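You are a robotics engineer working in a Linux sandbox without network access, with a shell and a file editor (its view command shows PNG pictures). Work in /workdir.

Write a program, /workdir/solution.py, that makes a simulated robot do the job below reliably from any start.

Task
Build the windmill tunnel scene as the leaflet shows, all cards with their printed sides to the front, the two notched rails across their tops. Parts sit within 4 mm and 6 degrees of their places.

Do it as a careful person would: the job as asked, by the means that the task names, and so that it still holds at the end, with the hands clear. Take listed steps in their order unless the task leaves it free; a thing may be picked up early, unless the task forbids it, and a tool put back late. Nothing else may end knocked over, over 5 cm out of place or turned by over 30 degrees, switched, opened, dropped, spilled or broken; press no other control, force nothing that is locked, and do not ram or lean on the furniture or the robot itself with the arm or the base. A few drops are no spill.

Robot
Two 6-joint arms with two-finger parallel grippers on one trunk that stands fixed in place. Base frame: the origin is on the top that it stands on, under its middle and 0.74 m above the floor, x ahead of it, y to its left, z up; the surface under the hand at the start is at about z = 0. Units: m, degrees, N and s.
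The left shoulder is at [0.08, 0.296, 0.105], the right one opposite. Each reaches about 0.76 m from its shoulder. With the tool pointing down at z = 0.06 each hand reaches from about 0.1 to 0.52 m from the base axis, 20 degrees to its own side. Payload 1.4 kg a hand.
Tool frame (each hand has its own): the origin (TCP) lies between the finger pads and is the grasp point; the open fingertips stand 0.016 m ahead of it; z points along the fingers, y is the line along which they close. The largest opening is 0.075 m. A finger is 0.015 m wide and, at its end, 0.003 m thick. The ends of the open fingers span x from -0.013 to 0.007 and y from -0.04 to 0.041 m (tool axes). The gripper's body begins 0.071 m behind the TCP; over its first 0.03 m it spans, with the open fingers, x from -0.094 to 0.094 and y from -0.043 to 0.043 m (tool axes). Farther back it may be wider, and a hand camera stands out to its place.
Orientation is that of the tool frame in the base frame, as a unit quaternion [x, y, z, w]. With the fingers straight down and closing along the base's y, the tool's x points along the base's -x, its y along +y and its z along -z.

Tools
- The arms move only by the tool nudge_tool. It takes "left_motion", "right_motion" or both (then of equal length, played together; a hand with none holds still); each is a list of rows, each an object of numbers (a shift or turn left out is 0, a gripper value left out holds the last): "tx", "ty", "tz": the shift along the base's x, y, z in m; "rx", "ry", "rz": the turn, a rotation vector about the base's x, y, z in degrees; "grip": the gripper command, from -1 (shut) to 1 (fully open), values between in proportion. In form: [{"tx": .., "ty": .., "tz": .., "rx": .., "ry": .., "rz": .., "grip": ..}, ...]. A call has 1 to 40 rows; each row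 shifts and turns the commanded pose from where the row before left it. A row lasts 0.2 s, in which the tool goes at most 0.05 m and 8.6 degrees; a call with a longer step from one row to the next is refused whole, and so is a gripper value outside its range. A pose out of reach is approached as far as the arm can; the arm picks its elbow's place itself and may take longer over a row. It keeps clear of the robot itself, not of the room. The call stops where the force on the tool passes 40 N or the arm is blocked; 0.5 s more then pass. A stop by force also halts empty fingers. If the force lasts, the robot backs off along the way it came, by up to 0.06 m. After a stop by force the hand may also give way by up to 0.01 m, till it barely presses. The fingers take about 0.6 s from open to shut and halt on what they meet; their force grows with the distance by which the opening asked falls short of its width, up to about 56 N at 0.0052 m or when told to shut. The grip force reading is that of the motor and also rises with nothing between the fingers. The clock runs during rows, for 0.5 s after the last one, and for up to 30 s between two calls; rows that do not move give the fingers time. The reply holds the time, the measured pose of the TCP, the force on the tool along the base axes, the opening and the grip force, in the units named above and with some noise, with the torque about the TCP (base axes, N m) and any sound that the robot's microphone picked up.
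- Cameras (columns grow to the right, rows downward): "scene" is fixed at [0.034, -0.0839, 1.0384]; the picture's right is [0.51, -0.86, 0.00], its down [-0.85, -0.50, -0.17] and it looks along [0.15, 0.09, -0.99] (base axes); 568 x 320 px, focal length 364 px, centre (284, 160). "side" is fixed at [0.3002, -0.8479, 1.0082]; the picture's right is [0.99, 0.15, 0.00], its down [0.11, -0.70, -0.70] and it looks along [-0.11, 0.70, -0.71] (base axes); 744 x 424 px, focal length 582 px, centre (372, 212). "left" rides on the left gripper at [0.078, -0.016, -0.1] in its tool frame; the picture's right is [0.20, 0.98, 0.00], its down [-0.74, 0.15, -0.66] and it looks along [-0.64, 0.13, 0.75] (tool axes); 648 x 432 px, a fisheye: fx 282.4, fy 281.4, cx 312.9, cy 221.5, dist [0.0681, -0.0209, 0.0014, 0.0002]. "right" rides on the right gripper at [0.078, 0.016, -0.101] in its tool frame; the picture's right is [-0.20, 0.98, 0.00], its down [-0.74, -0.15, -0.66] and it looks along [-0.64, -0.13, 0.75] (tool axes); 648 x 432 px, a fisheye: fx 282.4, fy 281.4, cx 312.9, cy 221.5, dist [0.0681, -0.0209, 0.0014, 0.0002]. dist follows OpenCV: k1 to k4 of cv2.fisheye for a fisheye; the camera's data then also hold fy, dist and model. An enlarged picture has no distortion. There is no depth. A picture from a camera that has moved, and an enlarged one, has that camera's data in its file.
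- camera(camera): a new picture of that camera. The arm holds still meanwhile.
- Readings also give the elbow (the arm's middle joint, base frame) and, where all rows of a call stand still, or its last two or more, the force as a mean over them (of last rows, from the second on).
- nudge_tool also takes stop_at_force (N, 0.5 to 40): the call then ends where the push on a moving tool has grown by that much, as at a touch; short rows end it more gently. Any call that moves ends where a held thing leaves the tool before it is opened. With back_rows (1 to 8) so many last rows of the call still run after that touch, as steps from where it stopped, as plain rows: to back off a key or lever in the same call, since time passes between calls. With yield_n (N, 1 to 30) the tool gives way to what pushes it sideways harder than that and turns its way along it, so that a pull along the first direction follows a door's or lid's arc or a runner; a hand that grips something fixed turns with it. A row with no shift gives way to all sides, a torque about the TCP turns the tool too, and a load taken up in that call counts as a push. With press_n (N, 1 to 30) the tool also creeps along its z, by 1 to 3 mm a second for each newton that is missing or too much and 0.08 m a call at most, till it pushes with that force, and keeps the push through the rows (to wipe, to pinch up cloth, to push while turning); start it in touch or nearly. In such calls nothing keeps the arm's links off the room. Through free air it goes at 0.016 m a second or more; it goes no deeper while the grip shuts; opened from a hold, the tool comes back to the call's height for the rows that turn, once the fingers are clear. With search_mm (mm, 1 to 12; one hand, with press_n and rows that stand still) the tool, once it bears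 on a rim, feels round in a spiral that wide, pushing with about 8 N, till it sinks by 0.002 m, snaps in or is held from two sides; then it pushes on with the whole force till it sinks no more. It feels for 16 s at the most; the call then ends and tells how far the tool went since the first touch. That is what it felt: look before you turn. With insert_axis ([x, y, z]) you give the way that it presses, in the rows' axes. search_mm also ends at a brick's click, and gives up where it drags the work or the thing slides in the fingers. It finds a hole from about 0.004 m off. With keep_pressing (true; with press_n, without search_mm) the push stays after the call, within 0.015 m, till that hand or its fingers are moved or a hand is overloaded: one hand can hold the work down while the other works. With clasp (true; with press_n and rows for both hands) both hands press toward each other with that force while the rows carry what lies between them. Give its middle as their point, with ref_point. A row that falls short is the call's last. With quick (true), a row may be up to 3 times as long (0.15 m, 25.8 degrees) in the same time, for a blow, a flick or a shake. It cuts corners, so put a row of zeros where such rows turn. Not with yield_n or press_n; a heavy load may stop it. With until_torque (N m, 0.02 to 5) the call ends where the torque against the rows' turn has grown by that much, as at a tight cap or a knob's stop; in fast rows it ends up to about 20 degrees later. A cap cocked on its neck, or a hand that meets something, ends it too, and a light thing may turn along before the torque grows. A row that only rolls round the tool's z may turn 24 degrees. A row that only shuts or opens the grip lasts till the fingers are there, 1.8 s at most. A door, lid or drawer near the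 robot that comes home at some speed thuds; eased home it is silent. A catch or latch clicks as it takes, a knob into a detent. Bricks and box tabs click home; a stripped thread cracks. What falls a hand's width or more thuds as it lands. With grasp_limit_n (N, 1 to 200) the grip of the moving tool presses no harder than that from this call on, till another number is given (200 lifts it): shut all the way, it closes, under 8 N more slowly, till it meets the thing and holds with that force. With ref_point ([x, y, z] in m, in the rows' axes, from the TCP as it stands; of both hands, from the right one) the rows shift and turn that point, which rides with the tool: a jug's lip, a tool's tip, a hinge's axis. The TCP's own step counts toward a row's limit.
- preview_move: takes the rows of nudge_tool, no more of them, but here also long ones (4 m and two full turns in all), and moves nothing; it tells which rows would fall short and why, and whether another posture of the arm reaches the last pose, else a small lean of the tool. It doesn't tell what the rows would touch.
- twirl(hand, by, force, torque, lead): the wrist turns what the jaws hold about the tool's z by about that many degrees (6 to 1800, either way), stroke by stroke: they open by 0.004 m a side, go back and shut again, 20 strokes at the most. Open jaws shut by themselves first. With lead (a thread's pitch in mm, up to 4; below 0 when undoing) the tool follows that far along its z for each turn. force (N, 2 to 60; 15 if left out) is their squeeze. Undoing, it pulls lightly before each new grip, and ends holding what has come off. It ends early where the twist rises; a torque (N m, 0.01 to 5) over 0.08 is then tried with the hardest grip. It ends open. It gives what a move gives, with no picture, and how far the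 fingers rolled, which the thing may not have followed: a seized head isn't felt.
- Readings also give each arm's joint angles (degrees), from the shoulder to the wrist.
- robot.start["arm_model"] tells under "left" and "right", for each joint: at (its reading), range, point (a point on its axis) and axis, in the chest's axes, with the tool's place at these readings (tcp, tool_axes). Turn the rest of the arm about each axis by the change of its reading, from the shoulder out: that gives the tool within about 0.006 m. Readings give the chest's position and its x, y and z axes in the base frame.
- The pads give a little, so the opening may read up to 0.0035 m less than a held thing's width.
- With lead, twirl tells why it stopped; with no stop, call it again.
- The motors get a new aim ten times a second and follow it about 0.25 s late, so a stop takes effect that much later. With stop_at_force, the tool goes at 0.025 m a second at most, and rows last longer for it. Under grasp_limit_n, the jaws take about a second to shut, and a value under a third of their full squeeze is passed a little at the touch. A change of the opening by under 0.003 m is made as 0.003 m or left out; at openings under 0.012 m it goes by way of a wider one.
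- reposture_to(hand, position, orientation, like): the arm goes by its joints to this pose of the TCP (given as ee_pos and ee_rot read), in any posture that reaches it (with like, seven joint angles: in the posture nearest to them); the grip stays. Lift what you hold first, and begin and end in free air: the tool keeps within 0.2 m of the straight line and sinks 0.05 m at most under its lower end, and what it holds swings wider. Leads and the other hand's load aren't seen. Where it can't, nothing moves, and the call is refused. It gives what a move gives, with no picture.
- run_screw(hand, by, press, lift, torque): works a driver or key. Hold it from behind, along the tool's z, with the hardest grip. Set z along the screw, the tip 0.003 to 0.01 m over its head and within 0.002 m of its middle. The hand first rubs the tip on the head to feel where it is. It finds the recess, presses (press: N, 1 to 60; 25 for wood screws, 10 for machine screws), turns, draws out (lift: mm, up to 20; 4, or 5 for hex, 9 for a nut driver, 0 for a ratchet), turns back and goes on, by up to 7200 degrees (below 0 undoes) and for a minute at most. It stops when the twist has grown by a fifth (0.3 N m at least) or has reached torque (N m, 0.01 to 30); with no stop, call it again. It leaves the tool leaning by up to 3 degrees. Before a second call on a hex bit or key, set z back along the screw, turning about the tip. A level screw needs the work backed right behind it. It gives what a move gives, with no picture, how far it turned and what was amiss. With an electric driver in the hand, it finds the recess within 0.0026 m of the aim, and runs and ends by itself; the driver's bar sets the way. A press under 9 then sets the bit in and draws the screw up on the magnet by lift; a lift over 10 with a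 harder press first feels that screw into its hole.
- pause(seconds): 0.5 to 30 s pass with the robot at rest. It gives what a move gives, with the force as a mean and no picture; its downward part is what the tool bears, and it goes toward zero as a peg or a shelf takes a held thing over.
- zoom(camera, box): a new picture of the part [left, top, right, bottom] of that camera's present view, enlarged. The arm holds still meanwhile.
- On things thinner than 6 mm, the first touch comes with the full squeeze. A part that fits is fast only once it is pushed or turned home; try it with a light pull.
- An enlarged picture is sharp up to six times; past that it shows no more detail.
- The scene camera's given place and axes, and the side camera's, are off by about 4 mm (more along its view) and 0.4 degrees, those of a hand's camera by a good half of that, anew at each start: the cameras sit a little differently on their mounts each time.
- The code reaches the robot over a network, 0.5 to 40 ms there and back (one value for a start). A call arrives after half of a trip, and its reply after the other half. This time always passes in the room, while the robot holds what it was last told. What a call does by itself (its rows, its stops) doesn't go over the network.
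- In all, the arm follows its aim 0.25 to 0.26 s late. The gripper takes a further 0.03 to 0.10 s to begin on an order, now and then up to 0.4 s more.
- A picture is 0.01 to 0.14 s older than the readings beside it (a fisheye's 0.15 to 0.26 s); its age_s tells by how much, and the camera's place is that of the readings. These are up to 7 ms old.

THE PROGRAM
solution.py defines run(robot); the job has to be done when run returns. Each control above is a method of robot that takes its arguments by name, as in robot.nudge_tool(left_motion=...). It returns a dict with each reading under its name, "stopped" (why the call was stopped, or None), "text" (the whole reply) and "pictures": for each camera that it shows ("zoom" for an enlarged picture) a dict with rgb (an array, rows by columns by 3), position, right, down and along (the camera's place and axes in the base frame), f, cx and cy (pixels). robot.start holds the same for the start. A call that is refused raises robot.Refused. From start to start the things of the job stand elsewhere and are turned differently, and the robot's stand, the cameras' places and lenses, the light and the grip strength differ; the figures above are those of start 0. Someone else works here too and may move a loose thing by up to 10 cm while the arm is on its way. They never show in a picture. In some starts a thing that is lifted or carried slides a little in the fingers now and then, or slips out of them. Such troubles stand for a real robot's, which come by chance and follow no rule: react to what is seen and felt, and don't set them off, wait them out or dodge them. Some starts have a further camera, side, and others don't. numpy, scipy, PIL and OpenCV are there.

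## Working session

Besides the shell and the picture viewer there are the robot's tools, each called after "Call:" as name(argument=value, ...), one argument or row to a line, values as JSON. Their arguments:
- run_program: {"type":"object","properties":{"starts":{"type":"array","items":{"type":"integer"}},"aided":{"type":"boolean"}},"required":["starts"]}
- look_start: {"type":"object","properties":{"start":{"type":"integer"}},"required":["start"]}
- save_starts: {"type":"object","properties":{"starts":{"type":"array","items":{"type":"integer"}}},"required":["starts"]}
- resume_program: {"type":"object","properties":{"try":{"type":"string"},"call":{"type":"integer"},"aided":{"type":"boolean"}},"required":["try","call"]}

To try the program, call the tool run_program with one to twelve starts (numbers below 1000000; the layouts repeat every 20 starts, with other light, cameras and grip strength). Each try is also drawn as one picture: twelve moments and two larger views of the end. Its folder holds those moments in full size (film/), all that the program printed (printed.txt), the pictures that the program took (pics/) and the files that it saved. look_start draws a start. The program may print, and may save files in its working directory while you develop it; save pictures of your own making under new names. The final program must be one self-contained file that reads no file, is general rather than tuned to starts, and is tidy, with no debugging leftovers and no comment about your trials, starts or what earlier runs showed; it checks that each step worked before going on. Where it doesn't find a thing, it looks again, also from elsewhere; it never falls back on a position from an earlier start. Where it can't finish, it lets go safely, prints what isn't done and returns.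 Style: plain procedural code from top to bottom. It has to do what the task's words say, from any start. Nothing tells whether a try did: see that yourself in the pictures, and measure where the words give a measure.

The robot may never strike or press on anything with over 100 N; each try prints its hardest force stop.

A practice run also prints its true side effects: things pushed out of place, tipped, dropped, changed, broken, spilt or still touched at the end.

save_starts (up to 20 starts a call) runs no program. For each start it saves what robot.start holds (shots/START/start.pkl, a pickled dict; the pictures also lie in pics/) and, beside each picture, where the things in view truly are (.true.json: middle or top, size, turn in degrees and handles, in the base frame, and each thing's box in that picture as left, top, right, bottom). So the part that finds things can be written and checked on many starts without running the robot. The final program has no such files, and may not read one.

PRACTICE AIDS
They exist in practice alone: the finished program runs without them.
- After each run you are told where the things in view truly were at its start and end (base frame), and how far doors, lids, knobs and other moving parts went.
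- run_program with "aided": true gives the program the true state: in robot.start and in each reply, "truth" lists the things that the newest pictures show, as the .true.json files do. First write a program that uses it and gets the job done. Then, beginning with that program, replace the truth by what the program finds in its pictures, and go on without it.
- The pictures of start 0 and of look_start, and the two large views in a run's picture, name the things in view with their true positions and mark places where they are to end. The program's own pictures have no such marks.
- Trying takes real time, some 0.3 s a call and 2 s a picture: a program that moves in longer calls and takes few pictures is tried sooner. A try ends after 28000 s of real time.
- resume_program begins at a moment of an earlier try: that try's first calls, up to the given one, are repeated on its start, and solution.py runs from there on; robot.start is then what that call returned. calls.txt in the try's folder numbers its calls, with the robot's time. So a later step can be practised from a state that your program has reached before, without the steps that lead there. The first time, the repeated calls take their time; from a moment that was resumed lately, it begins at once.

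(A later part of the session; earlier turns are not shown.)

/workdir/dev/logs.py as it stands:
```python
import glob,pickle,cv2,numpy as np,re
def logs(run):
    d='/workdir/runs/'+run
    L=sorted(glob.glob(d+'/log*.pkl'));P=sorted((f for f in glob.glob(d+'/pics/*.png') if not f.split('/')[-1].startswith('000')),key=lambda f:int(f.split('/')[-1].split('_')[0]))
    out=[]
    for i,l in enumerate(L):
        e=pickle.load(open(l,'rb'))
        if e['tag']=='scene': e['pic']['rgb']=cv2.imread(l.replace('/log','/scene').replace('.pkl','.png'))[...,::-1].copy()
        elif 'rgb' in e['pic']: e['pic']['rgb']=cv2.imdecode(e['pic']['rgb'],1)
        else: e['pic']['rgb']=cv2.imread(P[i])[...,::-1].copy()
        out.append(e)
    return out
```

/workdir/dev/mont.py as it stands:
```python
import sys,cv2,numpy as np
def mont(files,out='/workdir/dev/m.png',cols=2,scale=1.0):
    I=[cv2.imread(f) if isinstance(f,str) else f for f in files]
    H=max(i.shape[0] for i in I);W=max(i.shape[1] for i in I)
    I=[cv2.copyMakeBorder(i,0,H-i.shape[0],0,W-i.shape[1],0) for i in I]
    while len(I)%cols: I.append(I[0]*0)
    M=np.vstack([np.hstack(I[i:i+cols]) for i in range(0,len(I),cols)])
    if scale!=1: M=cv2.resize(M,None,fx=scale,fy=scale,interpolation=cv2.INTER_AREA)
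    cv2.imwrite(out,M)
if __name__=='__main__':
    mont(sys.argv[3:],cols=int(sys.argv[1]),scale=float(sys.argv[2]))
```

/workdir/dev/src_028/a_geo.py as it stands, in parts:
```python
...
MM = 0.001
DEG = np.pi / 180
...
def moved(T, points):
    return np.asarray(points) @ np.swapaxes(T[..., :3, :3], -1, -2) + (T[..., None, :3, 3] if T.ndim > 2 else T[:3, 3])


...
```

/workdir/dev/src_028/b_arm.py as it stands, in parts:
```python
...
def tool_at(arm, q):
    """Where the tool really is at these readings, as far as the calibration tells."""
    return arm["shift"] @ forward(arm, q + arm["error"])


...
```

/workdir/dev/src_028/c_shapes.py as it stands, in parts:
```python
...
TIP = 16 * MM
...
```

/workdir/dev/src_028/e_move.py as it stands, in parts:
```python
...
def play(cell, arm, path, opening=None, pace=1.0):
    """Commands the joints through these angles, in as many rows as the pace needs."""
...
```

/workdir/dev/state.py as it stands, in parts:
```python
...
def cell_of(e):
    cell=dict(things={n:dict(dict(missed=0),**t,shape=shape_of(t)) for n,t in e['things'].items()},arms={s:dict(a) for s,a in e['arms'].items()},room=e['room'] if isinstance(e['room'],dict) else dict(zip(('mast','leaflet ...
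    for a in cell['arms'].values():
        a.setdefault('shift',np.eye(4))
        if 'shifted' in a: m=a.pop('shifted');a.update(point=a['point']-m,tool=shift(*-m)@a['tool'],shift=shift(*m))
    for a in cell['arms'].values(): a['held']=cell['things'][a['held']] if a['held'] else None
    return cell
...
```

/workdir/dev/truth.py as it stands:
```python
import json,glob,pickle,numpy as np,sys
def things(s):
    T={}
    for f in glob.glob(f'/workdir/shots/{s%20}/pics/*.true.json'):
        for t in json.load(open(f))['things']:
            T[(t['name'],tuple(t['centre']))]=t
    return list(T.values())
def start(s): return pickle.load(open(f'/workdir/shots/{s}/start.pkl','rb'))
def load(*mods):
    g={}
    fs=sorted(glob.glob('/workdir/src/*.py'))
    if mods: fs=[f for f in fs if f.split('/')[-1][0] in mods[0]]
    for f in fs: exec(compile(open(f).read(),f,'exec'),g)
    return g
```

```bash
cd /workdir; grep -n -i "left the\|leaves\|slip\|stopped" runs/030_start124/calls.txt | head; wc -l runs/030_start124/calls.txt; head -5 runs/030_start124/calls.txt | cut -c1-300; cat src/e_move.py | sed -n 1,335p
```

```text
719 runs/030_start124/calls.txt
1 4.3 s nudge_tool
2 9.2 s nudge_tool
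3 9.2 s zoom
4 9.3 s zoom
5 9.3 s zoom

# ---------------------------------------------------------------- readings and moves

FULL = 75 * MM
FINGERTIPS = np.array([[-8 * MM, 0, TIP], [8 * MM, 0, TIP]])
STICTION = np.array([0.17, 0.55, 0.25, 0.1, 0.22, 0.15]) * DEG      # how far a joint stays behind its command
RAISED = np.array([0, -15, 85, 70, 90, 0]) * DEG                    # hand high, drawn in, pointing ahead and down
PARKED = RAISED + np.array([-85, 0, 0, 0, 0, 0]) * DEG              # the same, swung out to the arm's own side
OTHER = dict(left="right", right="left")


class Trouble(Exception):
    """A step did not work out."""


class Blocked(Trouble):
    """An arm could not get there."""


class Missing(Trouble):
    """A thing is not to be seen where it should be."""


def jacobian(arm, q, point):
    """How a point that rides with the tool, and the tool's turn, change with each joint: 6 x 6."""
    links = link_poses(arm, q)
    axes = np.array([T[:3, :3] @ a for T, a in zip(links, arm["axis"])])
    pivots = np.array([moved(T, p) for T, p in zip(links, arm["point"])])
    return np.vstack([np.cross(axes, point - pivots).T, axes.T])


def take_readings(cell, reply):
    """The joint angles are coarsely rounded; the tool's place, which is read more finely, sharpens them."""
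    for side, arm in cell["arms"].items():
        q = np.radians(reply[side + "_joint angles"])[JOINTS]
        place = forward(arm, q)[:3, 3]
        J = jacobian(arm, q, place)[:3]
        arm["read"] = q + J.T @ np.linalg.solve(J @ J.T + 0.2 ** 2 * np.eye(3), reply[side + "_ee_pos"] - place)
        arm["opening"] = reply[side + "_gripper_width"]
        if item := arm["held"]:
            item["T"] = tool_of(arm) @ arm["in_hand"]
            if arm["opening"] < 0.3 * thickness_of(item):
                arm["held"] = None
                follow_fall(cell, item)
                raise Trouble("the %s has slipped out of the hand" % item["name"])


def thickness_of(item):
    return 2 * item["shape"]["high"][:2].min()


def other_arm(cell, arm):
    return cell["arms"][OTHER[arm["side"]]]


def rows_through(poses):
    steps = np.c_[np.diff(poses[:, :3, 3], axis=0), rotvec(poses[1:] @ inv(poses[:-1])) / DEG]
    return [dict(zip(("tx", "ty", "tz", "rx", "ry", "rz"), step)) for step in steps.tolist()]


def play(cell, arm, path, opening=None, pace=1.0):
    """Commands the joints through these angles, in as many rows as the pace needs."""
    rows, q = [], arm["command"]
    for goal in np.clip(path, arm["limits"][:, 0] + 0.2 * DEG, arm["limits"][:, 1] - 0.2 * DEG):
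        probe = forward(arm, np.linspace(q, goal, 9))
        need = max(np.linalg.norm(np.diff(probe[:, :3, 3], axis=0), axis=1).max() / 0.032,
                   np.linalg.norm(rotvec(inv(probe[:-1]) @ probe[1:]), axis=1).max() / (7 * DEG),
                   abs(goal - q).max() / 8 / (8 * DEG))
        rows += rows_through(forward(arm, np.linspace(q, goal, max(1, int(np.ceil(8 * need / pace))) + 1)))
        arm["trend"], q = np.clip(arm["trend"] + (goal - q) / STICTION, -1, 1), goal
    if opening is not None:
        rows[0]["grip"] = float(np.clip(2 * opening / FULL - 1, -1, 1))
    arm["command"] = q
    for i in range(0, len(rows), 40):
        reply = cell["robot"].nudge_tool(**{arm["side"] + "_motion": rows[i:i + 40]})
        cut_short = reply["stopped"] or "out of reach" in reply["text"]
        if cut_short:
            note("cut short:", reply["stopped"], [l for l in reply["text"].split("\n") if "reach" in l or "sound" in l or "hear" in l])
            arm["command"] = np.radians(reply[arm["side"] + "_joint angles"])[JOINTS]
        log_play(arm, reply, len(rows), pace, cut_short)
        take_readings(cell, reply)
        if cut_short:
            return False
    return True


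def allowed(cell, arm, q):
    """Whether the robot, which keeps a wide berth of its own body, would go to these readings."""
    rows = rows_through(forward(arm, np.vstack([np.linspace(arm["command"], np.r_[q[0], RAISED[1:5], q[5]], 12)[:-1],
                                                np.linspace(np.r_[q[0], RAISED[1:5], q[5]], q, 16)])))
    return "last pose" not in cell["robot"].preview_move(**{arm["side"] + "_motion": rows})["text"]


def set_grip(cell, arm, opening):
    for _ in range(3):
        play(cell, arm, [arm["command"]] * 3, opening)
        if opening == 0 or abs(arm["opening"] - opening) < 4 * MM:
            break


def miss_at(A, B, points):
    """How far the points of a tool at A are, at worst, from where they would be at B."""
    return np.linalg.norm(moved(A, points) - moved(B, points), axis=-1).max()


def correct(cell, arm, aim):
    """One short move that makes up for what the readings lack of the aim, and for the joints' stiction."""
    lack = joints_for(arm, aim) - arm["read"]
    if np.isnan(lack).any():
        raise Trouble("out of the %s arm's reach" % arm["side"])
    slackness = np.clip(abs(lack) / (0.25 * DEG), 0, 1) * (np.sign(lack) - arm["trend"]) * STICTION
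    return play(cell, arm, [arm["command"] + lack + 0.8 * slackness], pace=0.4)


def steer(cell, arm, goal, points, tolerance=1 * MM, weights=(1, 1, 1), step=4 * MM, rounds=8):
    """Creeps along the straight line to the goal. The miss at the points is weighed along the tool's axes."""
    start, lead = tool_of(arm), arm["command"] - arm["read"]
    n = max(1, int(np.ceil(miss_at(start, goal, points) / step)))
    usual_lag = max(15 * MM, 2.5 * DEG * np.linalg.norm(goal[:3, 3] - arm["point"][1]))
    for i in range(1, n + rounds + 1):
        off = moved(inv(goal) @ tool_of(arm), points) - points
        miss = np.linalg.norm(off * weights, axis=1).max()
        TRACE.append(off.mean(axis=0))
        if miss < tolerance or not correct(cell, arm, between(start, goal, min(1, i / n))):
            break
        if miss_at(forward(arm, arm["command"]), forward(arm, arm["read"] + lead), FINGERTIPS) > usual_lag:
            note("strained")
            play(cell, arm, [arm["read"] + lead])                   # something holds the hand back
            break
    trace("steer", n)
    return miss


def press_down(cell, arm, start, goal, point, step=2.5 * MM, push=11 * MM):
    """Lowers the tool's point from start to goal, or till it meets something, and then stops pressing.

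    Gives the height that remained."""
    height, behind = lambda T: moved(T, point)[2] - moved(goal, point)[2], 0.0
    lead = arm["command"] - arm["read"]
    for _ in range(int(height(start) / step) + 12):
        before = height(tool_of(arm))
        TRACE.append(moved(inv(goal) @ tool_of(arm), point) - point)
        if before < 0.5 * MM or behind > push:
            break
        asked = min(step, before + 0.5 * MM)
        aim = between(goal, start, np.clip((before - asked) / height(start), 0, 1))
        if not correct(cell, arm, shift(z=before - asked - height(aim)) @ aim):
            break
        behind = max(0.0, behind + asked - 1.4 * (before - height(tool_of(arm))))
    left = height(tool_of(arm))
    play(cell, arm, [arm["read"] + lead], pace=0.4)
    TRACE.append(moved(inv(goal) @ tool_of(arm), point) - point)
    trace("press", behind)
    return left


# ---------------------------------------------------------------- clearance and paths

LIMB = 45 * MM                          # the radius of upper arm and forearm
# The gaps that a path keeps to all things, the widest that can be had: to work among the parts, and to look at them.
CLOSE, WIDE = np.array([14, 8.4, 5.5]) * MM, np.array([25, 15]) * MM


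def lattice(low, high, step):
    axes = [np.linspace(a, b, int(np.ceil((b - a) / step)) + 1) for a, b in zip(low, high)]
    grid = np.stack(np.meshgrid(*axes, indexing="ij"), axis=-1).reshape(-1, 3)
    return grid[((grid == low) | (grid == high)).any(axis=1)]


def hand_balls(arm, opening):
    """Balls (x, y, z, radius) that cover the hand, in the tool frame."""
    balls = [(x, s * (opening / 2 + thick), TIP - d, 0) for d, thick, far in FINGER for s in (-1, 1)
             for x in np.linspace(far, 7 * MM, 2 + int((7 * MM - far) / 0.016))]
    balls += [(*p, 0.006) for p in lattice((-0.094, -0.041, -0.091), (0.001, 0.041, -0.079), 0.021)]
    balls += [(-0.044, 0, z, 0.036) for z in (-0.115, -0.14, -0.17, -0.2)] + [(-0.087, 0, -0.11, 0.02)]
    eye = arm["eye"][:3, 3]
    balls += [(*(eye + (0.008, 0, -0.009)), 0.021)] + [(x, eye[1], -0.117, 0.009) for x in np.arange(0, 0.07, 0.016)]
    return np.array(balls)


def limb_poses(arm, q):
    real = real_joints(arm, q)
    return link_poses(arm, np.where(np.isnan(real).any(axis=-1, keepdims=True), q, real))


def box_of(item):
    return item["T"], item["shape"]["low"], item["shape"]["high"]


def box_distance(T, low, high, points):
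    d = abs((points - T[:3, 3]) @ T[:3, :3] - (low + high) / 2) - (high - low) / 2
    return np.sqrt((np.maximum(d, 0) ** 2).sum(axis=-1)) + np.minimum(d.max(axis=-1), 0)


def body_of(arm):
    """Convex pieces (pose, corners) that cover the arm and its hand; the hand's come first."""
    T, links, eye = tool_of(arm), limb_poses(arm, arm["read"]), arm["eye"][:3, 3]
    return ([(T, corners) for corners in hand_hulls(arm["opening"])]
            + [(T, box_corners((-0.095, -0.04, -0.28), (-0.005, 0.04, -0.09))),
               (T, box_corners(eye - (0.09, 0.018, 0.028), eye + (0.028, 0.018, 0.012)))]
            + [(links[i], box_corners(arm["point"][i] - LIMB, arm["point"][i + 1] + LIMB)) for i in (1, 2)])


def obstacles(cell, arm, skip=()):
    """Boxes (pose, low corner, high corner) to keep away from: the room, the things and the other hand."""
    boxes = list(cell["room"].values())
    held = arm["held"]["name"] if arm["held"] else None
    boxes += [box_of(t) for name, t in cell["things"].items() if name not in skip and name != held]
    return boxes + [(T, c.min(axis=0), c.max(axis=0)) for T, c in body_of(other_arm(cell, arm))]


def clearance(cell, arm, q, opening, load=None, skip=(), floor=0.0):
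    """For each row of readings q, the least gap of arm and load (its points in the tool frame) to anything."""
    q = np.atleast_2d(np.nan_to_num(q))
    T, links, balls = tool_at(arm, q), limb_poses(arm, q), hand_balls(arm, opening)
    if load is not None:
        balls = np.vstack([balls, np.c_[load, np.zeros(len(load))]])
    hand = moved(T, balls[:, :3])
    upper, fore = [moved(links[i], np.linspace(arm["point"][i], arm["point"][i + 1], 7)) for i in (1, 2)]
    points, radius = np.concatenate([hand, fore], axis=1), np.r_[balls[:, 3], [LIMB] * 7]
    gap = np.minimum((points[..., 2] - radius).min(axis=1) - floor, 0.06)
    for pose, low, high in obstacles(cell, arm, skip):
        near = (box_distance(pose, low, high, points[:, ::9]) - radius[::9]).min(axis=1) < gap + 0.08
        if near.any():
            gap[near] = np.minimum(gap[near], (box_distance(pose, low, high, points[near]) - radius).min(axis=1))
    own = np.concatenate([upper[:, :5], np.tile([*arm["point"][0][:2], 0.04], (len(q), 1, 1))], axis=1)
    apart = np.linalg.norm(hand[:, ::2, None] - own[:, None], axis=-1) - ([LIMB] * 5 + [0.05]) - balls[::2, 3, None]
    apart = apart.min(axis=(1, 2))
    # The robot's own check often forbids the last 25 mm to its body, so they count as a very small gap.
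    return np.minimum(gap, np.maximum(apart - 25 * MM, np.minimum(apart, 2 * MM + apart / 10)))


def load_of(arm):
    """Points over the held thing, in the tool frame."""
    if not arm["held"]:
        return None
    shape = arm["held"]["shape"]
    return moved(arm["in_hand"], lattice(shape["low"], shape["high"], 0.017))


def leaning(arm, T, pivot, margin=3 * DEG):
    """Readings for pose T, leaned outward about the pivot as little as the joints need; or None."""
    out = unit((T[:3, 3] - arm["point"][0]) * (1, 1, 0))
    q = joints_for(arm, turn(np.cross(out, Z), np.arange(0, 70, 1.5) * DEG, pivot) @ T)
    good = slack(arm, q) > margin
    return q[good.argmax()] if good.any() else None


def ways_up(cell, arm, q, opening, load, margin):
    """Short free paths from q, mostly upward; each is a list of readings."""
    T = tool_at(arm, q)
    low = moved(T, np.vstack([[0, 0, TIP]] + ([] if load is None else [load.mean(axis=0)])))[-1]
    if load is not None:
        low[2] = moved(T, load)[:, 2].min()
    inward, across = unit((arm["point"][0] - low) * (1, 1, 0)), unit(T[:3, 1] * (1, 1, 0))
    back = unit(-T[:3, 2] * (1, 1, 0))
    ways, here = [[q]], clearance(cell, arm, q, opening, load)[0]
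    for drift in (0 * Z, 0.25 * across, -0.25 * across, 0.7 * inward, across, -across, back, 3 * back):
        way = [q]
        for s in np.arange(1, 11) * 0.02:
            d = unit(Z + drift) * s
            step = leaning(arm, shift(*d) @ T, low + d, min(3 * DEG, slack(arm, q)))
            if step is None or abs(step - way[-1]).max() > 25 * DEG:
                break
            way.append(step)
        if len(way) > 1:
            half = np.array([(np.add(a, b) / 2, b) for a, b in zip(way, way[1:])]).reshape(-1, 6)
            gaps = clearance(cell, arm, half, opening, load).reshape(-1, 2).min(axis=1)
            free = np.r_[gaps > min(margin, here - 1.5 * MM), False].argmin()
            ways += [way[:n + 1] for n in range(1, free + 1) if n % 2 or n == free]
    return ways


def find_path(cell, arm, start, goal, opening, load, gaps):
    """Readings from start to goal: up, across in a straight line of the joints, and down; or None."""
    cost = lambda a, b: np.linalg.norm((a - b) * (1, 1, 1, 0.5, 0.4, 0.2))
    length = lambda way: sum(cost(a, b) for a, b in zip(way, way[1:]))

    def free(a, b, gap):
        n = 2 + int(cost(a, b) / (1.6 * DEG))
        line = np.linspace(a, b, n)
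        coarse_to_fine = line[n // 2:][::7], line[::4], line
        return all(clearance(cell, arm, part, opening, load).min() > gap for part in coarse_to_fine)

    if free(start, goal, gaps[0]):
        return [goal]
    ups, downs = [ways_up(cell, arm, q, opening, load, 0.7 * gaps[0]) for q in (start, goal)]
    for gap in gaps:
        ends = [[w for w, c in zip(ways, clearance(cell, arm, [w[-1] for w in ways], opening, load)) if c > gap]
                for ways in (ups, downs)]
        pairs = sorted(((u, d) for u in ends[0] for d in ends[1]),
                       key=lambda p: 0.5 * (length(p[0]) + length(p[1])) + cost(p[0][-1], p[1][-1]))
        for u, d in pairs[:60] + pairs[60::9]:
            if free(u[-1], d[-1], gap):
                return u[1:] + [u[-1]] + d[::-1]
        for u, d in pairs[::max(1, len(pairs) // 12)]:
            for azimuth in (u[-1][0], (u[-1][0] + d[-1][0]) / 2, d[-1][0]):
                via = np.r_[azimuth, RAISED[1:5], (u[-1][5] + d[-1][5]) / 2]
                if free(u[-1], via, gap) and free(via, d[-1], gap):
                    return u[1:] + [u[-1], via] + d[::-1]
    return None


def align(cell, arm, q):
    """Rows are steps from the commanded pose, which the robot may have cut short. This sets it outright, close by."""
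    T = forward(arm, q)
    try:
        reply = cell["robot"].reposture_to(hand=arm["side"], position=T[:3, 3].tolist(),
                                           orientation=Rotation.from_matrix(T[:3, :3]).as_quat().tolist(),
                                           like=np.insert(q / DEG, 2, 0).tolist())
    except cell["robot"].Refused:
        return note("align refused")
    arm["command"] = q
    take_readings(cell, reply)


def travel(cell, arm, goal, opening=None, gaps=CLOSE):
    """Goes to these readings along a free path."""
    for _ in range(3):
        wide = arm["opening"] if opening is None else max(opening, arm["opening"])
        path = find_path(cell, arm, arm["read"], goal, wide, load_of(arm), gaps)
        if path is None:
            raise Blocked("no free path for the %s arm" % arm["side"])
        arrived = play(cell, arm, path + [goal], opening, 0.7 if arm["held"] else 1.0)
        if not arrived or miss_at(forward(arm, goal), forward(arm, arm["read"]), np.outer([TIP, -0.2], Z)) > 14 * MM:
            note("align", arrived, (goal - arm["read"]) / DEG)
            align(cell, arm, goal if arrived else arm["read"])
        if arrived:
            return
    raise Blocked("the %s arm is blocked" % arm["side"])


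def park(cell):
    for arm in sorted(cell["arms"].values(), key=lambda arm: arm["held"] is not None):
        if abs(arm["read"] - PARKED).max() > 5 * DEG:
```

View /workdir/runs/030_start124/film.png

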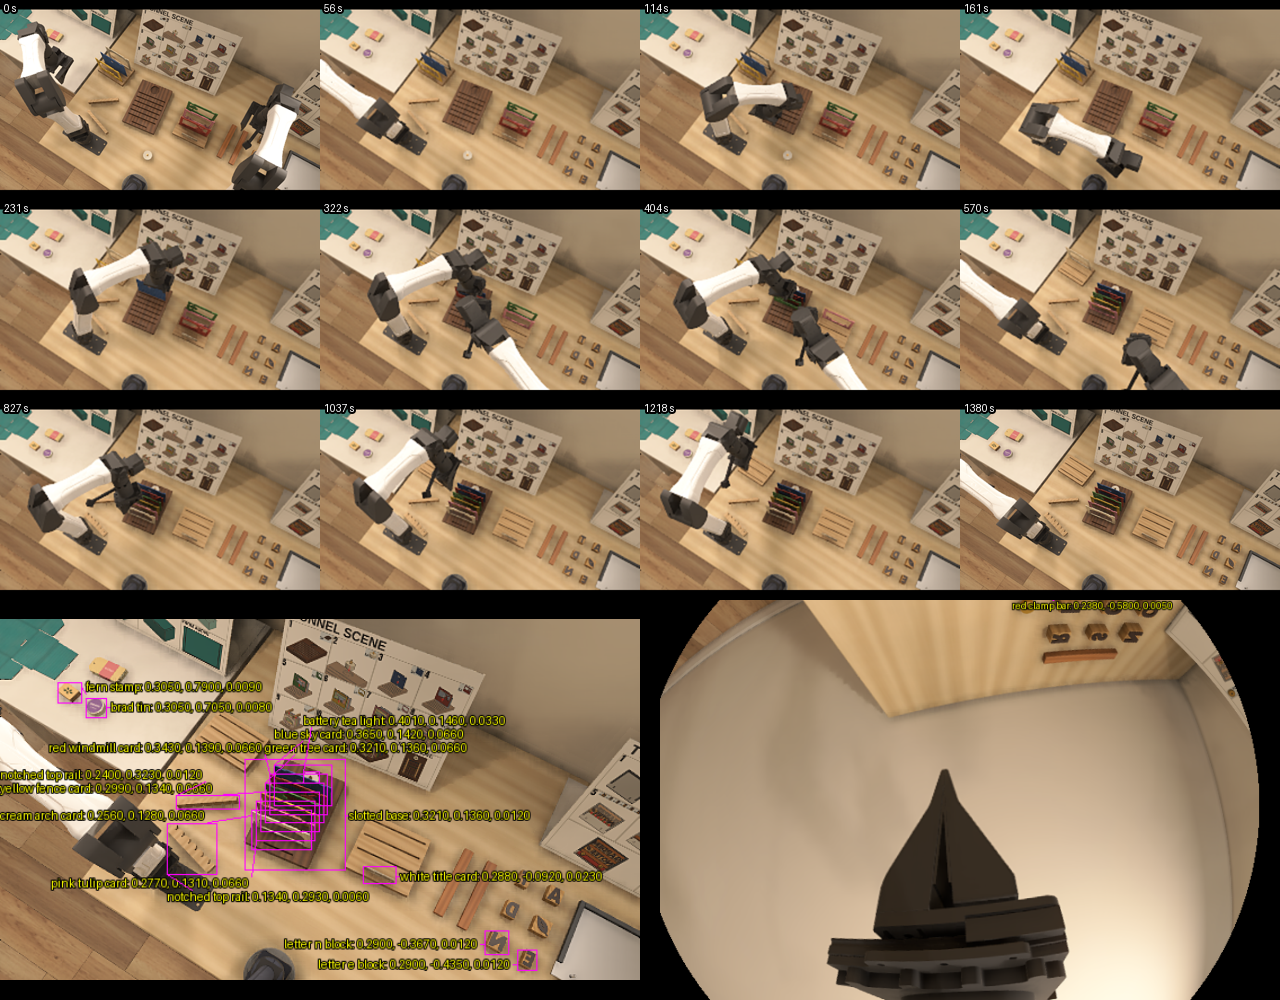

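```bash
cd /workdir/runs && for r in 023_start64 024_start64 026_start84; do echo "=== $r"; grep -n -A14 "== rail" $r/notes.txt | cut -c1-210 | head -44; done; awk '$2>540 && $2<700' 030_start124/calls.txt | awk '{printf "%s:%s:%s ",$1,$2,substr($4,1,4)}'; ls 030_start124/pics/*.png | xargs -n1 basename | sort -n | awk -F_ '$1>480 && $1<600' | tr '\n' ' '
```

```text
=== 023_start64
144:[59] == rail 1 left merit -3.9 0.0 base [-11. -45.] [-0.5  0.  -0.9] [22.  0. 19.]
145-[59]   watch seen 1.00 facing 0.14 [  1.2  -1.  120.8  82.2  97.   22.5]
146-[60]   quality 0.74 rail 1
147-[61]   quality 0.71 rail 1
148-[61]   found rail 1 0.74 [ 0.1 -1.2 -0.6]
149-[61] took rail 1 opening 11.2
150-[61] cut short: stopped in row 6 (left hand): the held thing left the tool; the commanded pose is now the measured one []
151-[61] SETBACK the rail 1 has slipped out of the hand
152-[62]   locate base ['0.82', '0.81', '0.81', '0.81']
153-[62]   locate rack 2 ['0.88', '0.88', '0.87', '0.80']
154-[62]   locate rack 1 ['0.85', '0.85', '0.85', '0.64']
155-[62]   locate rail 1 ['0.59', '0.50', '0.45', '0.45']
156-[62]   locate rail 2 ['0.78', '0.76', '0.76', '0.45']
157-[62]   leaflet 0.49800000000000016 0.45650129947527157
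158:[63] == rail 1 left merit -1.3 0.0 base [-11.  45.] [ 0.2  0.  -1. ] [ 0.   0.  16.7]
159-[63]   watch seen 0.90 facing 0.57 [-40.7   2.8 121.9  83.   54.9 -70.9]
160-[64]   quality 0.24 rail 1
161-[64] SETBACK the rail 1 isn't where it was
162-[65]   locate base ['0.81', '0.81', '0.81', '0.81']
163-[65]   locate rack 2 ['0.88', '0.87', '0.87', '0.79']
164-[65]   locate rack 1 ['0.85', '0.85', '0.85', '0.63']
165-[66]   locate rail 1 ['0.32', '0.24']
166-[67]   locate rail 1 ['0.62']
167-[67]   locate rail 2 ['0.52', '0.50', '0.46', '0.44']
168-[67]   leaflet 0.49800000000000016 0.45650470239290536
169:[68] == rail 1 left merit -1.3 0.0 base [-11.  45.] [ 0.2  0.  -1. ] [ 0.   0.  16.7]
170-[68]   watch seen 0.90 facing 0.57 [-41.2   3.3 121.2  83.6  55.2 -71.5]
171-[69]   quality 0.21 rail 1
172-[69] SETBACK the rail 1 isn't where it was
173-[70]   locate base ['0.82', '0.82', '0.82', '0.82']
174-[70]   locate rack 2 ['0.88', '0.87', '0.87', '0.79']
175-[70]   locate rack 1 ['0.85', '0.85', '0.85', '0.75']
176-[70]   locate rail 1 ['0.62', '0.59', '0.52', '0.43']
177-[70]   locate rail 2 ['0.52', '0.50', '0.43', '0.41']
178-[70]   leaflet 0.49800000000000016 0.456483423124508
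179:[71] == rail 1 left merit -1.3 0.0 base [-11.  45.] [-0.2  0.  -1. ] [ 0.   0.  16.7]
180-[71]   watch seen 0.80 facing 0.58 [-41.6   4.2 120.5  83.5  55.4 -71.9]
181-[72]   quality 0.24 rail 1
182-[72] SETBACK the rail 1 isn't where it was
183-[73]   locate base ['0.82', '0.82', '0.82', '0.81']
184-[73]   locate rack 2 ['0.88', '0.88', '0.87', '0.79']
185-[73]   locate rack 1 ['0.85', '0.85', '0.85', '0.62']
186-[73]   locate rail 1 ['0.62', '0.52', '0.46', '0.45']
187-[73]   locate rail 2 ['0.52', '0.48', '0.45', '0.43']
=== 024_start64
155:[64] == rail 1 left merit -1.1 0.0 base [-11.  45.] [-0.2  0.  -1. ] [ 0.   0.  16.7]
156-[64]   watch seen 1.00 facing 0.70 [ 27.7 -25.  124.5  80.5 121.4  62.9]
157-[65]   quality 0.85 rail 1
158-[66]   quality 0.84 rail 1
159-[66]   found rail 1 0.87 [ 0.2 -0.2 -4.8]
160-[66] took rail 1 opening 11.2
161-[66]   watch seen 0.90 facing 0.84 [ 38.9 -18.7  92.   61.3  62.  -18.4]
162-[67]   quality 0.79 base
163-[68]   quality 0.86 base
164-[68]   watched [[0.5, 0.2, 1.2], [0.5, -0.4, 0.0]]
165-[68]   look [[-1.1, -2.1, 21.3], [-1.1, -1.5, 21.6]]
166-[69]   quality 0.75 base
167-[69]   look [[0.6, -0.1, 0.8], [0.6, -0.0, 0.4]]
168-[69]   left -0.1
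169-[70]   quality 0.85 base
--
178:[73] == rail 2 left merit -3.6 0.0 base [-11. -45.] [-0.6  0.  -0.8] [22.   0.  19.5]
179-[73]   watch seen 1.00 facing 0.14 [  1.   -1.6 120.9  82.7  97.   22.3]
180-[74]   quality 0.84 rail 2
181-[75]   quality 0.79 rail 2
182-[75]   found rail 2 0.82 [ 0.5 -1.3 -0.5]
183-[75] took rail 2 opening 11.2
184-[75]   watch seen 0.80 facing 0.80 [ 32.8 -14.4 100.4  49.7  58.2 -11.1]
185-[76]   quality 0.82 base
186-[77]   quality 0.85 base
187-[77]   watched [[0.4, 0.2, 0.1], [0.4, 0.2, -0.5]]
188-[77]   look [[-0.0, -1.8, 12.5], [-0.1, -1.2, 13.8]]
189-[78]   quality 0.81 base
190-[78]   look [[0.2, -0.4, 0.5], [0.2, -0.2, 0.6]]
191-[78]   left 0.9
192-[79]   quality 0.85 base
=== 026_start84
160:[67] == rail 1 left merit -1.1 0.0 base [-11.  45.] [-0.2  0.  -1. ] [ 0.   0.  16.7]
161-[67]   watch seen 1.00 facing 0.70 [ 28.9 -25.4 124.3  81.7 121.3  64.1]
162-[68]   quality 0.83 rail 1
163-[69]   quality 0.84 rail 1
164-[69]   found rail 1 0.87 [-0.4  0.8  0.3]
165-[69] took rail 1 opening 10.8
166-[69]   watch seen 0.90 facing 0.84 [ 38.5 -19.1  92.9  61.1  61.7 -18.4]
167-[70]   quality 0.82 base
168-[71]   quality 0.82 base
169-[71]   watched [[0.2, -0.1, -0.3], [0.2, -0.5, -0.6]]
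170-[71]   look [[-1.3, -0.7, 15.2], [-1.3, 0.1, 15.0]]
171-[72]   quality 0.82 base
172-[72]   look [[0.4, -0.6, 0.4], [0.4, -0.4, 0.0]]
173-[72]   left -0.8
174-[73]   quality 0.83 base
--
186:[77] == rail 2 left merit -3.7 0.0 base [-11. -45.] [-0.6  0.  -0.8] [22.   0.  19.5]
187-[77]   watch seen 1.00 facing 0.14 [  1.2  -2.2 120.7  83.4  96.9  22.3]
188-[78]   quality 0.86 rail 2
189-[79]   quality 0.80 rail 2
190-[79]   found rail 2 0.83 [ 0.3 -1.8 -0.2]
191-[79] took rail 2 opening 11.2
192-[79]   watch seen 0.80 facing 0.78 [12.2 -8.5 89.5 77.3 39.4 -9.2]
193-[80]   quality 0.84 base
194-[81]   quality 0.84 base
195-[81]   watched [[-0.2, 0.4, -0.5], [-0.2, 0.3, -0.6]]
196-[81]   look [[2.9, 1.3, 5.9], [2.9, 1.0, 8.2]]
197-[82]   quality 0.81 base
198-[82]   look [[0.1, -0.4, 0.3], [0.1, -0.4, 0.4]]
199-[82]   left -0.8
200-[83]   quality 0.85 base
396:540.2:nudg 397:540.9:nudg 398:541.6:nudg 399:541.7:zoom 400:543.5:nudg 401:544.2:nudg 402:545.0:nudg 403:545.7:nudg 404:546.5:nudg 405:547.2:nudg 406:547.9:nudg 407:548.7:nudg 408:549.4:nudg 409:550.1:nudg 410:550.9:nudg 411:551.6:nudg 412:552.4:nudg 413:553.1:nudg 414:553.9:nudg 415:554.8:nudg 416:556.1:nudg 417:556.9:nudg 418:557.6:nudg 419:558.4:nudg 420:559.1:nudg 421:559.8:nudg 422:560.6:nudg 423:560.6:zoom 424:570.2:nudg 425:570.3:zoom 426:577.1:nudg 427:577.4:prev 428:577.4:prev 429:577.4:prev 430:577.4:prev 431:577.5:prev 432:577.5:prev 433:577.5:prev 434:577.6:prev 435:583.8:nudg 436:583.8:zoom 437:585.1:nudg 438:585.8:nudg 439:586.6:nudg 440:587.3:nudg 441:588.0:nudg 442:588.8:nudg 443:589.5:nudg 444:590.3:nudg 445:591.0:nudg 446:591.8:nudg 447:593.1:nudg 448:593.8:nudg 449:594.6:nudg 450:595.3:nudg 451:596.1:nudg 452:596.8:nudg 453:597.5:nudg 454:598.3:nudg 455:606.3:nudg 456:612.5:nudg 457:612.5:zoom 458:613.8:zoom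 459:615.8:nudg 460:616.6:nudg 461:617.3:nudg 462:618.0:nudg 463:618.8:nudg 464:618.8:zoom 465:620.8:nudg 466:621.6:nudg 467:622.3:nudg 468:623.1:nudg 469:623.8:nudg 470:624.5:nudg 471:625.3:nudg 472:626.0:nudg 473:626.8:nudg 474:627.5:nudg 475:628.2:nudg 476:629.0:nudg 477:629.8:nudg 478:630.5:nudg 479:631.5:nudg 480:632.8:nudg 481:633.6:nudg 482:634.3:nudg 483:635.0:nudg 484:635.8:nudg 485:636.5:nudg 486:636.6:zoom 487:644.6:nudg 488:644.6:zoom 489:651.8:nudg 490:651.9:prev 491:651.9:prev 492:652.0:prev 493:652.0:prev 494:652.0:prev 495:652.1:prev 496:652.1:prev 497:652.1:prev 498:656.2:nudg 499:656.2:zoom 500:660.3:nudg 501:660.3:zoom 502:661.5:nudg 503:662.3:nudg 504:663.0:nudg 505:663.8:nudg 506:664.6:nudg 507:665.3:nudg 508:666.1:nudg 509:667.4:nudg 510:668.1:nudg 511:668.9:nudg 512:669.6:nudg 513:670.4:nudg 514:671.5:nudg 515:673.0:nudg 516:673.8:repo 517:677.4:nudg 518:677.4:zoom 519:677.4:zoom 520:677.5:zoom 521:677.5:zoom 522:677.5:zoom 523:677.6:zoom 524:677.6:zoom 525:677.7:zoom 526:677.7:zoom 498_zoom.png 499_zoom.png 505_zoom.png 527_zoom.png 530_zoom.png 541_zoom.png 543_zoom.png 560_zoom.png 561_zoom.png 562_zoom.png 563_zoom.png 564_zoom.png 565_zoom.png 566_zoom.png 567_zoom.png 568_zoom.png 571_zoom.png 575_zoom.png 580_zoom.png 583_zoom.png 586_zoom.png 589_zoom.png 593_zoom.png 595_zoom.png 596_zoom.png 597_zoom.png 598_zoom.png 599_zoom.png 
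```

```bash
cd /workdir && cat src/h_task.py
```

```text
# ---------------------------------------------------------------- grasps and seats
# A seat is the name of a base or rack, or None for the table, with a pose in that thing's frame.

# For each kind: the opening to come and go with, and how far the part is lifted to be out of its seat.
OPENING = dict(card=14 * MM, title=8 * MM, rail=24 * MM, light=52 * MM)
LIFT = dict(card=20 * MM, title=20 * MM, rail=19 * MM, light=14 * MM)


def grasps_of(kind):
    """Tool poses in the part's frame, and what each costs."""
    raised = lambda tilt: 7 * MM * abs(np.sin(tilt * DEG))         # a tilted fingertip dips by one corner
    if kind == "card":
        spots = [(shift(0, y * MM, CARD_H - 18 * MM) @ turn(X, tilt * DEG) @ turn(Z, side * np.pi / 2),
                  (y / 45) ** 2 + (tilt / 40) ** 2 + 0.5 * min(max(0, side * tilt) / 20, 1.5) ** 2)
                 for y in range(-30, 31, 15) for tilt in range(-45, 46, 5) for side in (-1, 1)]
    elif kind == "title":
        spots = [(shift(0, y * MM, TITLE_H - 9 * MM) @ turn(X, tilt * DEG) @ turn(Z, side * np.pi / 2), (y / 40) ** 2)
                 for y in (-27, -18, -9, 0, 9, 18, 27) for tilt in range(-56, 57, 4) for side in (-1, 1)
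                 if abs(tilt) < 35 or y * tilt < 0 and abs(y) > 20]
    elif kind == "rail":
        spots = [(shift(x * MM, 0, RAIL_H - 8.5 * MM + raised(tilt)) @ turn(Y, tilt * DEG) @ turn(Z, side),
                  (x / 30) ** 2 + (tilt / 30) ** 2)
                 for x in (-22, 0, 22) for tilt in range(-40, 41, 5) for side in (0, np.pi)]
    else:
        spots = [(shift(z=BASE_TOP - RECESS_FLOOR + 1.5 * MM + raised(tilt)) @ turn(Z, yaw * DEG) @ turn(Y, tilt * DEG),
                  (tilt / 20) ** 2) for yaw in range(0, 360, 20) for tilt in range(-30, 31, 10)]
    return np.array([T @ turn(Y, np.pi) @ shift(z=-TIP) for T, _ in spots]), np.array([cost for _, cost in spots])


def pose_of(cell, seat):
    return cell["things"][seat[0]]["T"] @ seat[1] if seat[0] else seat[1]


def seat_of(cell, item):
    """Where the part stands, with the lean that it has in its slot taken out."""
    if not item["on"]:
        return None, item["T"]
    local = inv(cell["things"][item["on"]]["T"]) @ item["T"]
    return item["on"], level(local, local[2, 3])


def ways_of(kind, seat):
    """The ways into or out of a seat: the part's lowest and highest pose in the seat's frame, and a cost.

    A card may lean as far as its slot allows, which extends the arm's reach. The title card's slot lies so
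    close to the cards and rails that the hand may have to lean away and let the card slide home by itself."""
    up = shift(z=LIFT[kind])
    ways = [(np.eye(4), up, 0.0)]
    if kind == "card":
        ways += [(turn(Y, s * 1.2 * DEG), up @ turn(Y, s * 4 * DEG), 0.6) for s in (-1, 1)]
    if kind == "title" and seat[0] == "base":
        ways += [(shift(z=short * MM) @ turn(Y, -lean * DEG), up @ turn(Y, -lean * DEG), lean / 12)
                 for lean, short in ((4, 8), (7, 10.5), (10, 11.5))]
    return ways


def merits(cell, arm, item, seat, grasps, spare=1):
    """For each way and grasp, how comfortably the arm can take the part from this seat or set it there.

    It has to have so many degrees and millimetres to spare."""
    kind, rows = item["kind"], []
    skip = [item["name"]] + (ORDER if kind == "rail" and seat[0] else [seat[0]] if kind in ("light", "title") else [])
    for *ends, cost in ways_of(kind, seat):
        low, high = [joints_for(arm, pose_of(cell, seat) @ end @ grasps) for end in ends]
        room = np.minimum(slack(arm, low, 24 * DEG), slack(arm, high, 24 * DEG))
        merit, good = np.full(len(grasps), -np.inf), room > spare * DEG
        if good.any():
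            gap = clearance(cell, arm, low[good], OPENING[kind], skip=skip, floor=-5 * MM) / MM
            tight = 5 / (np.maximum(room[good] / DEG, 0) + 1) + 8 / (np.maximum(gap, 0) + 1) - np.minimum(gap, 0)
            merit[good] = np.where(gap > spare, -tight, -np.inf)
        rows.append(merit - cost)
    return np.array(rows)


def places_of(cell, name):
    """Where the part belongs on the base; a list, as some parts may be turned."""
    if name == "light":
        return [("base", shift(RECESS_X, 0, RECESS_FLOOR) @ turn(Z, yaw * DEG)) for yaw in range(0, 360, 20)]
    if name.startswith("rail"):
        taken = [np.sign(seat_of(cell, t)[1][1, 3]) for t in cell["things"].values()
                 if t["kind"] == "rail" and t["on"] and t["name"] != name]
        return [("base", shift(-11 * MM, side * RAIL_Y, RAIL_SEAT) @ turn(Z, yaw))
                for side in (-1, 1) for yaw in (0, np.pi) if side not in taken]
    return [("base", shift(SLOT_X[name], 0, BASE_FLOOR))]


def stations(cell, item):
    """Free slots, or free spots on the table, where the part can be put down to be taken anew."""
    others = [t for t in cell["things"].values() if t is not item]
    if item["kind"] in ("card", "title"):
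        seats = [(t["name"], shift(x, 0, t["shape"]["floor"]) @ turn(Z, yaw))
                 for t in others if t["kind"] in ("base", "rack")
                 for x in t["shape"][item["kind"] + " slots"] for yaw in (0, np.pi)]
        return [s for s in seats if all(np.linalg.norm(pose_of(cell, s)[:3, 3] - t["T"][:3, 3]) > 8 * MM
                                        for t in others if t["on"])]
    seats = [(None, on_table(x, y, yaw * DEG)) for x in (0.15, 0.2, 0.25, 0.3) for y in np.arange(-0.15, 0.31, 0.075)
             for yaw in (range(0, 360, 45) if item["kind"] == "rail" else [0])]
    outline = lattice(item["shape"]["low"], item["shape"]["high"], 0.017)
    return [s for s in seats if all(box_distance(*box_of(t), moved(s[1], outline)).min() > 0.025 for t in others)]


def next_move(cell, item, places):
    """The arm, grasp and seat with which the part's best route to one of its places begins, and whether it ends there.

    If no single grasp serves well both where it is and where it belongs, the route leads over stations."""
    arms, (grasps, cost), carrier = list(cell["arms"].values()), grasps_of(item["kind"]), holding(cell, item)
    if carrier:
        grasps, cost = np.vstack([grasps, inv(carrier["in_hand"])[None]]), np.r_[cost, 0]

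    def rated(seats, setting=None):
        """For each seat, arm and grasp, its merit, less a penalty for grasps like those that have failed there."""
        table = np.array([[merits(cell, arm, item, seat, grasps).max(axis=0) for arm in arms] for seat in seats])
        for side, failed, while_setting in item["failures"]:
            if while_setting == setting:
                alike = abs(grasps - failed)[:, :3, :3].max(axis=(1, 2)) < 0.2
                table[:, list(cell["arms"]).index(side)] -= 2.5 * alike
        return table - cost / 2

    if carrier:
        source = np.array([[-np.inf] * (len(grasps) - 1) + [0 if arm is carrier else -np.inf] for arm in arms])
    else:
        source = rated([seat_of(cell, item)], False)[0]
    seats, table, onward = list(places), rated(places, True), np.zeros(len(places))
    if (source + table).max() < -4.5 and (free := stations(cell, item)):
        seats, table, onward = seats + free, np.vstack([table, rated(free)]), np.r_[onward, [-np.inf] * len(free)]
        for _ in range(2):
            best = (table + onward[:, None, None]).max(axis=0)
            onward = np.maximum(onward, (table + best).max(axis=(1, 2)) - 1)
    total = source + table + onward[:, None, None]
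    while np.isfinite(total.max()):
        s, a, g = np.unravel_index(total.argmax(), total.shape)
        arm, grasp = arms[a], grasps[g]
        note("==", item["name"], arm["side"], "merit %.1f %.1f" % (total.max(), onward[s]), seats[s][0], seats[s][1][:2, 3] / MM, grasp[:3, 2], moved(grasp, TIP * Z) / MM)
        if not carrier and not permitted(cell, arm, item, seat_of(cell, item), grasp):
            total[:, a, g] = -np.inf
        elif not permitted(cell, arm, item, seats[s], grasp):
            total[s, a, g] = -np.inf
        else:
            return arm, grasp, seats[s], s < len(places)
    raise Trouble("no grasp for the %s" % item["name"])


def best_way(cell, arm, item, seat, grasp):
    """The part's lowest and highest pose in the seat's frame for this grasp."""
    merit = merits(cell, arm, item, seat, grasp[None], -2.5)[:, 0]
    if not np.isfinite(merit.max()):
        raise Trouble("no room for the hand with this grasp of the %s" % item["name"])
    return ways_of(item["kind"], seat)[merit.argmax()][:2]


def permitted(cell, arm, item, seat, grasp):
    """Whether the robot would let the hand go to this seat, or a little nearer to its body, and rise from it."""
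    low, high = [pose_of(cell, seat) @ end @ grasp for end in best_way(cell, arm, item, seat, grasp)]
    over = leaning(arm, shift(z=0.03) @ high, moved(high, TIP * Z) + 0.03 * Z)
    nearer = [shift(*6 * MM * unit((body - low[:3, 3]) * (1, 1, 0))) @ low for body in (np.zeros(3), arm["point"][0])]
    tests = [np.clip(joints_for(arm, T), *(arm["limits"] + (DEG, -DEG)).T) for T in [high] + nearer]
    return over is not None and all(allowed(cell, arm, q) for q in tests + [over])
```

```bash
cd /workdir/runs && python3 ../dev/mont.py 3 0.8 030_start124/pics/541_zoom.png 030_start124/pics/543_zoom.png 023_start64/fit061.jpg; cd ../dev; cat > t60.py <<'E'
from state import *
import pickle
d='/workdir/runs/023_start64'
P=np.loadtxt(d+'/play.txt');np.set_printoptions(precision=1,suppress=True,linewidth=220)
R=P[P[:,0]==61]
e=pickle.load(open(d+'/log061.pkl','rb'));cell=cell_of(e);arm=cell['arms']['left']
for r in R[-14:]:
    T=tool_at(arm,r[12:18]*DEG);print(int(r[2]),r[3],r[4],r[5],'cmd',r[6:12],'read',r[12:18],'F',r[18:],'tip',moved(T,TIP*Z)/MM,T[:3,2].round(2).tolist())
for t in e['truth']:
    if 'notched' in t['name']: print(t)
e=pickle.load(open(d+'/log062.pkl','rb'))
for t in e['truth']:
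    if 'notched' in t['name']: print(t)
E
python3 t60.py
```

```text
1 0.4 0.0 0.0 cmd [-43.6  -5.  137.1  74.5  77.8  24.8] read [-43.1  -5.  136.2  75.2  77.3  25.2] F [ 1.5 -0.5  0.5] tip [159.3 308.2  49.5] [-0.15, -0.48, -0.87]
1 0.4 0.0 0.0 cmd [-44.4  -4.6 138.6  72.6  78.3  24.1] read [-43.9  -5.  137.8  73.4  77.9  24.8] F [ 1.2 -0.7  1.4] tip [155.3 308.7  42.2] [-0.15, -0.47, -0.87]
1 0.4 0.0 0.0 cmd [-45.   -3.6 139.8  71.   78.4  23.2] read [-44.7  -3.8 139.1  71.7  78.2  23.6] F [-0.4 -0.5  1.6] tip [152.  309.3  34.9] [-0.16, -0.48, -0.87]
1 0.4 0.0 0.0 cmd [-45.7  -3.1 141.   69.5  78.6  22.7] read [-45.2  -3.3 140.2  70.1  78.3  23.2] F [ 1.6 -0.9  1.6] tip [150.3 308.9  29.1] [-0.15, -0.48, -0.86]
1 0.4 0.0 0.0 cmd [-45.8  -2.5 141.6  68.2  78.6  22.7] read [-45.4  -2.7 141.1  68.6  78.3  23. ] F [ 1.3 -0.4  1.6] tip [149.4 308.7  23.7] [-0.15, -0.48, -0.86]
1 0.4 0.0 0.0 cmd [-45.8  -1.8 141.9  67.2  78.7  22.9] read [-45.4  -1.6 141.4  67.5  78.4  23.1] F [1.3 2.3 0.5] tip [149.8 309.4  19.6] [-0.16, -0.48, -0.86]
3 1.0 0.0 0.0 cmd [-45.8  -1.8 141.9  67.2  78.7  22.9] read [-45.4  -1.6 141.4  67.5  78.4  23.1] F [1.6 0.9 0.1] tip [149.8 309.3  19.4] [-0.16, -0.48, -0.86]
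1 0.4 0.0 1.0 cmd [-45.9  -3.3 141.   68.4  78.7  22.9] read [-45.3  -2.7 141.2  68.   78.5  23.1] F [-0.3 -0.5 -2.2] tip [150.  309.8  21.8] [-0.15, -0.47, -0.87]
1 0.4 0.0 1.0 cmd [-46.   -3.4 140.2  70.   78.3  22.8] read [-45.4  -3.1 140.5  69.3  78.4  23.3] F [ 0.9 -0.5 -1.6] tip [150.7 310.1  26.4] [-0.15, -0.47, -0.87]
1 0.4 0.0 1.0 cmd [-46.   -3.6 139.6  71.4  78.3  22.5] read [-45.4  -3.2 139.8  70.9  78.4  23. ] F [-1.5 -0.5 -1.4] tip [149.4 309.2  31.4] [-0.16, -0.48, -0.86]
1 0.4 0.0 1.0 cmd [-46.   -4.3 139.3  72.2  78.1  22.6] read [-45.5  -3.8 139.3  71.7  78.4  23. ] F [ 1.1  0.  -2. ] tip [150.  310.   34.5] [-0.16, -0.48, -0.86]
1 0.4 0.0 1.0 cmd [-45.9  -5.  138.8  73.3  78.   22.6] read [-45.5  -4.5 139.1  72.7  78.4  23.1] F [ 0.6  0.7 -1.8] tip [149.3 308.9  38. ] [-0.16, -0.48, -0.86]
67 0.7 1.0 1.0 cmd [-30.4  -7.1 121.1  84.4  68.8  35.9] read [-30.4  -7.1 121.   84.4  68.8  35.9] F [ 0.4 -0.2 -1.5] tip [219.9 287.5 113.1] [-0.06, -0.48, -0.88]
13 1.0 0.0 0.0 cmd [-65. -15.  85.  70.  90.   0.] read [-65.4 -15.   85.3  70.7  89.5   0. ] F [ 1.2  0.2 -1.4] tip [184.9 561.8 270.7] [0.28, 0.56, -0.78]
{'name': 'notched top rail', 'centre': [0.145, 0.288, 0.012], 'size': [0.012, 0.136, 0.024], 'yaw': -17.0, 'tilt': 0, 'foot_top_z': [0.0, 0.024]}
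{'name': 'notched top rail', 'centre': [0.24, 0.323, 0.012], 'size': [0.012, 0.136, 0.024], 'yaw': 35.0, 'tilt': 0, 'foot_top_z': [0.0, 0.024]}
{'name': 'notched top rail', 'centre': [0.214, 0.302, 0.027], 'size': [0.012, 0.136, 0.024], 'yaw': -16.0, 'tilt': 13, 'foot_top_z': [0.0, 0.054]}
{'name': 'notched top rail', 'centre': [0.24, 0.323, 0.012], 'size': [0.012, 0.136, 0.024], 'yaw': 36.0, 'tilt': 0, 'foot_top_z': [0.0, 0.024]}
```

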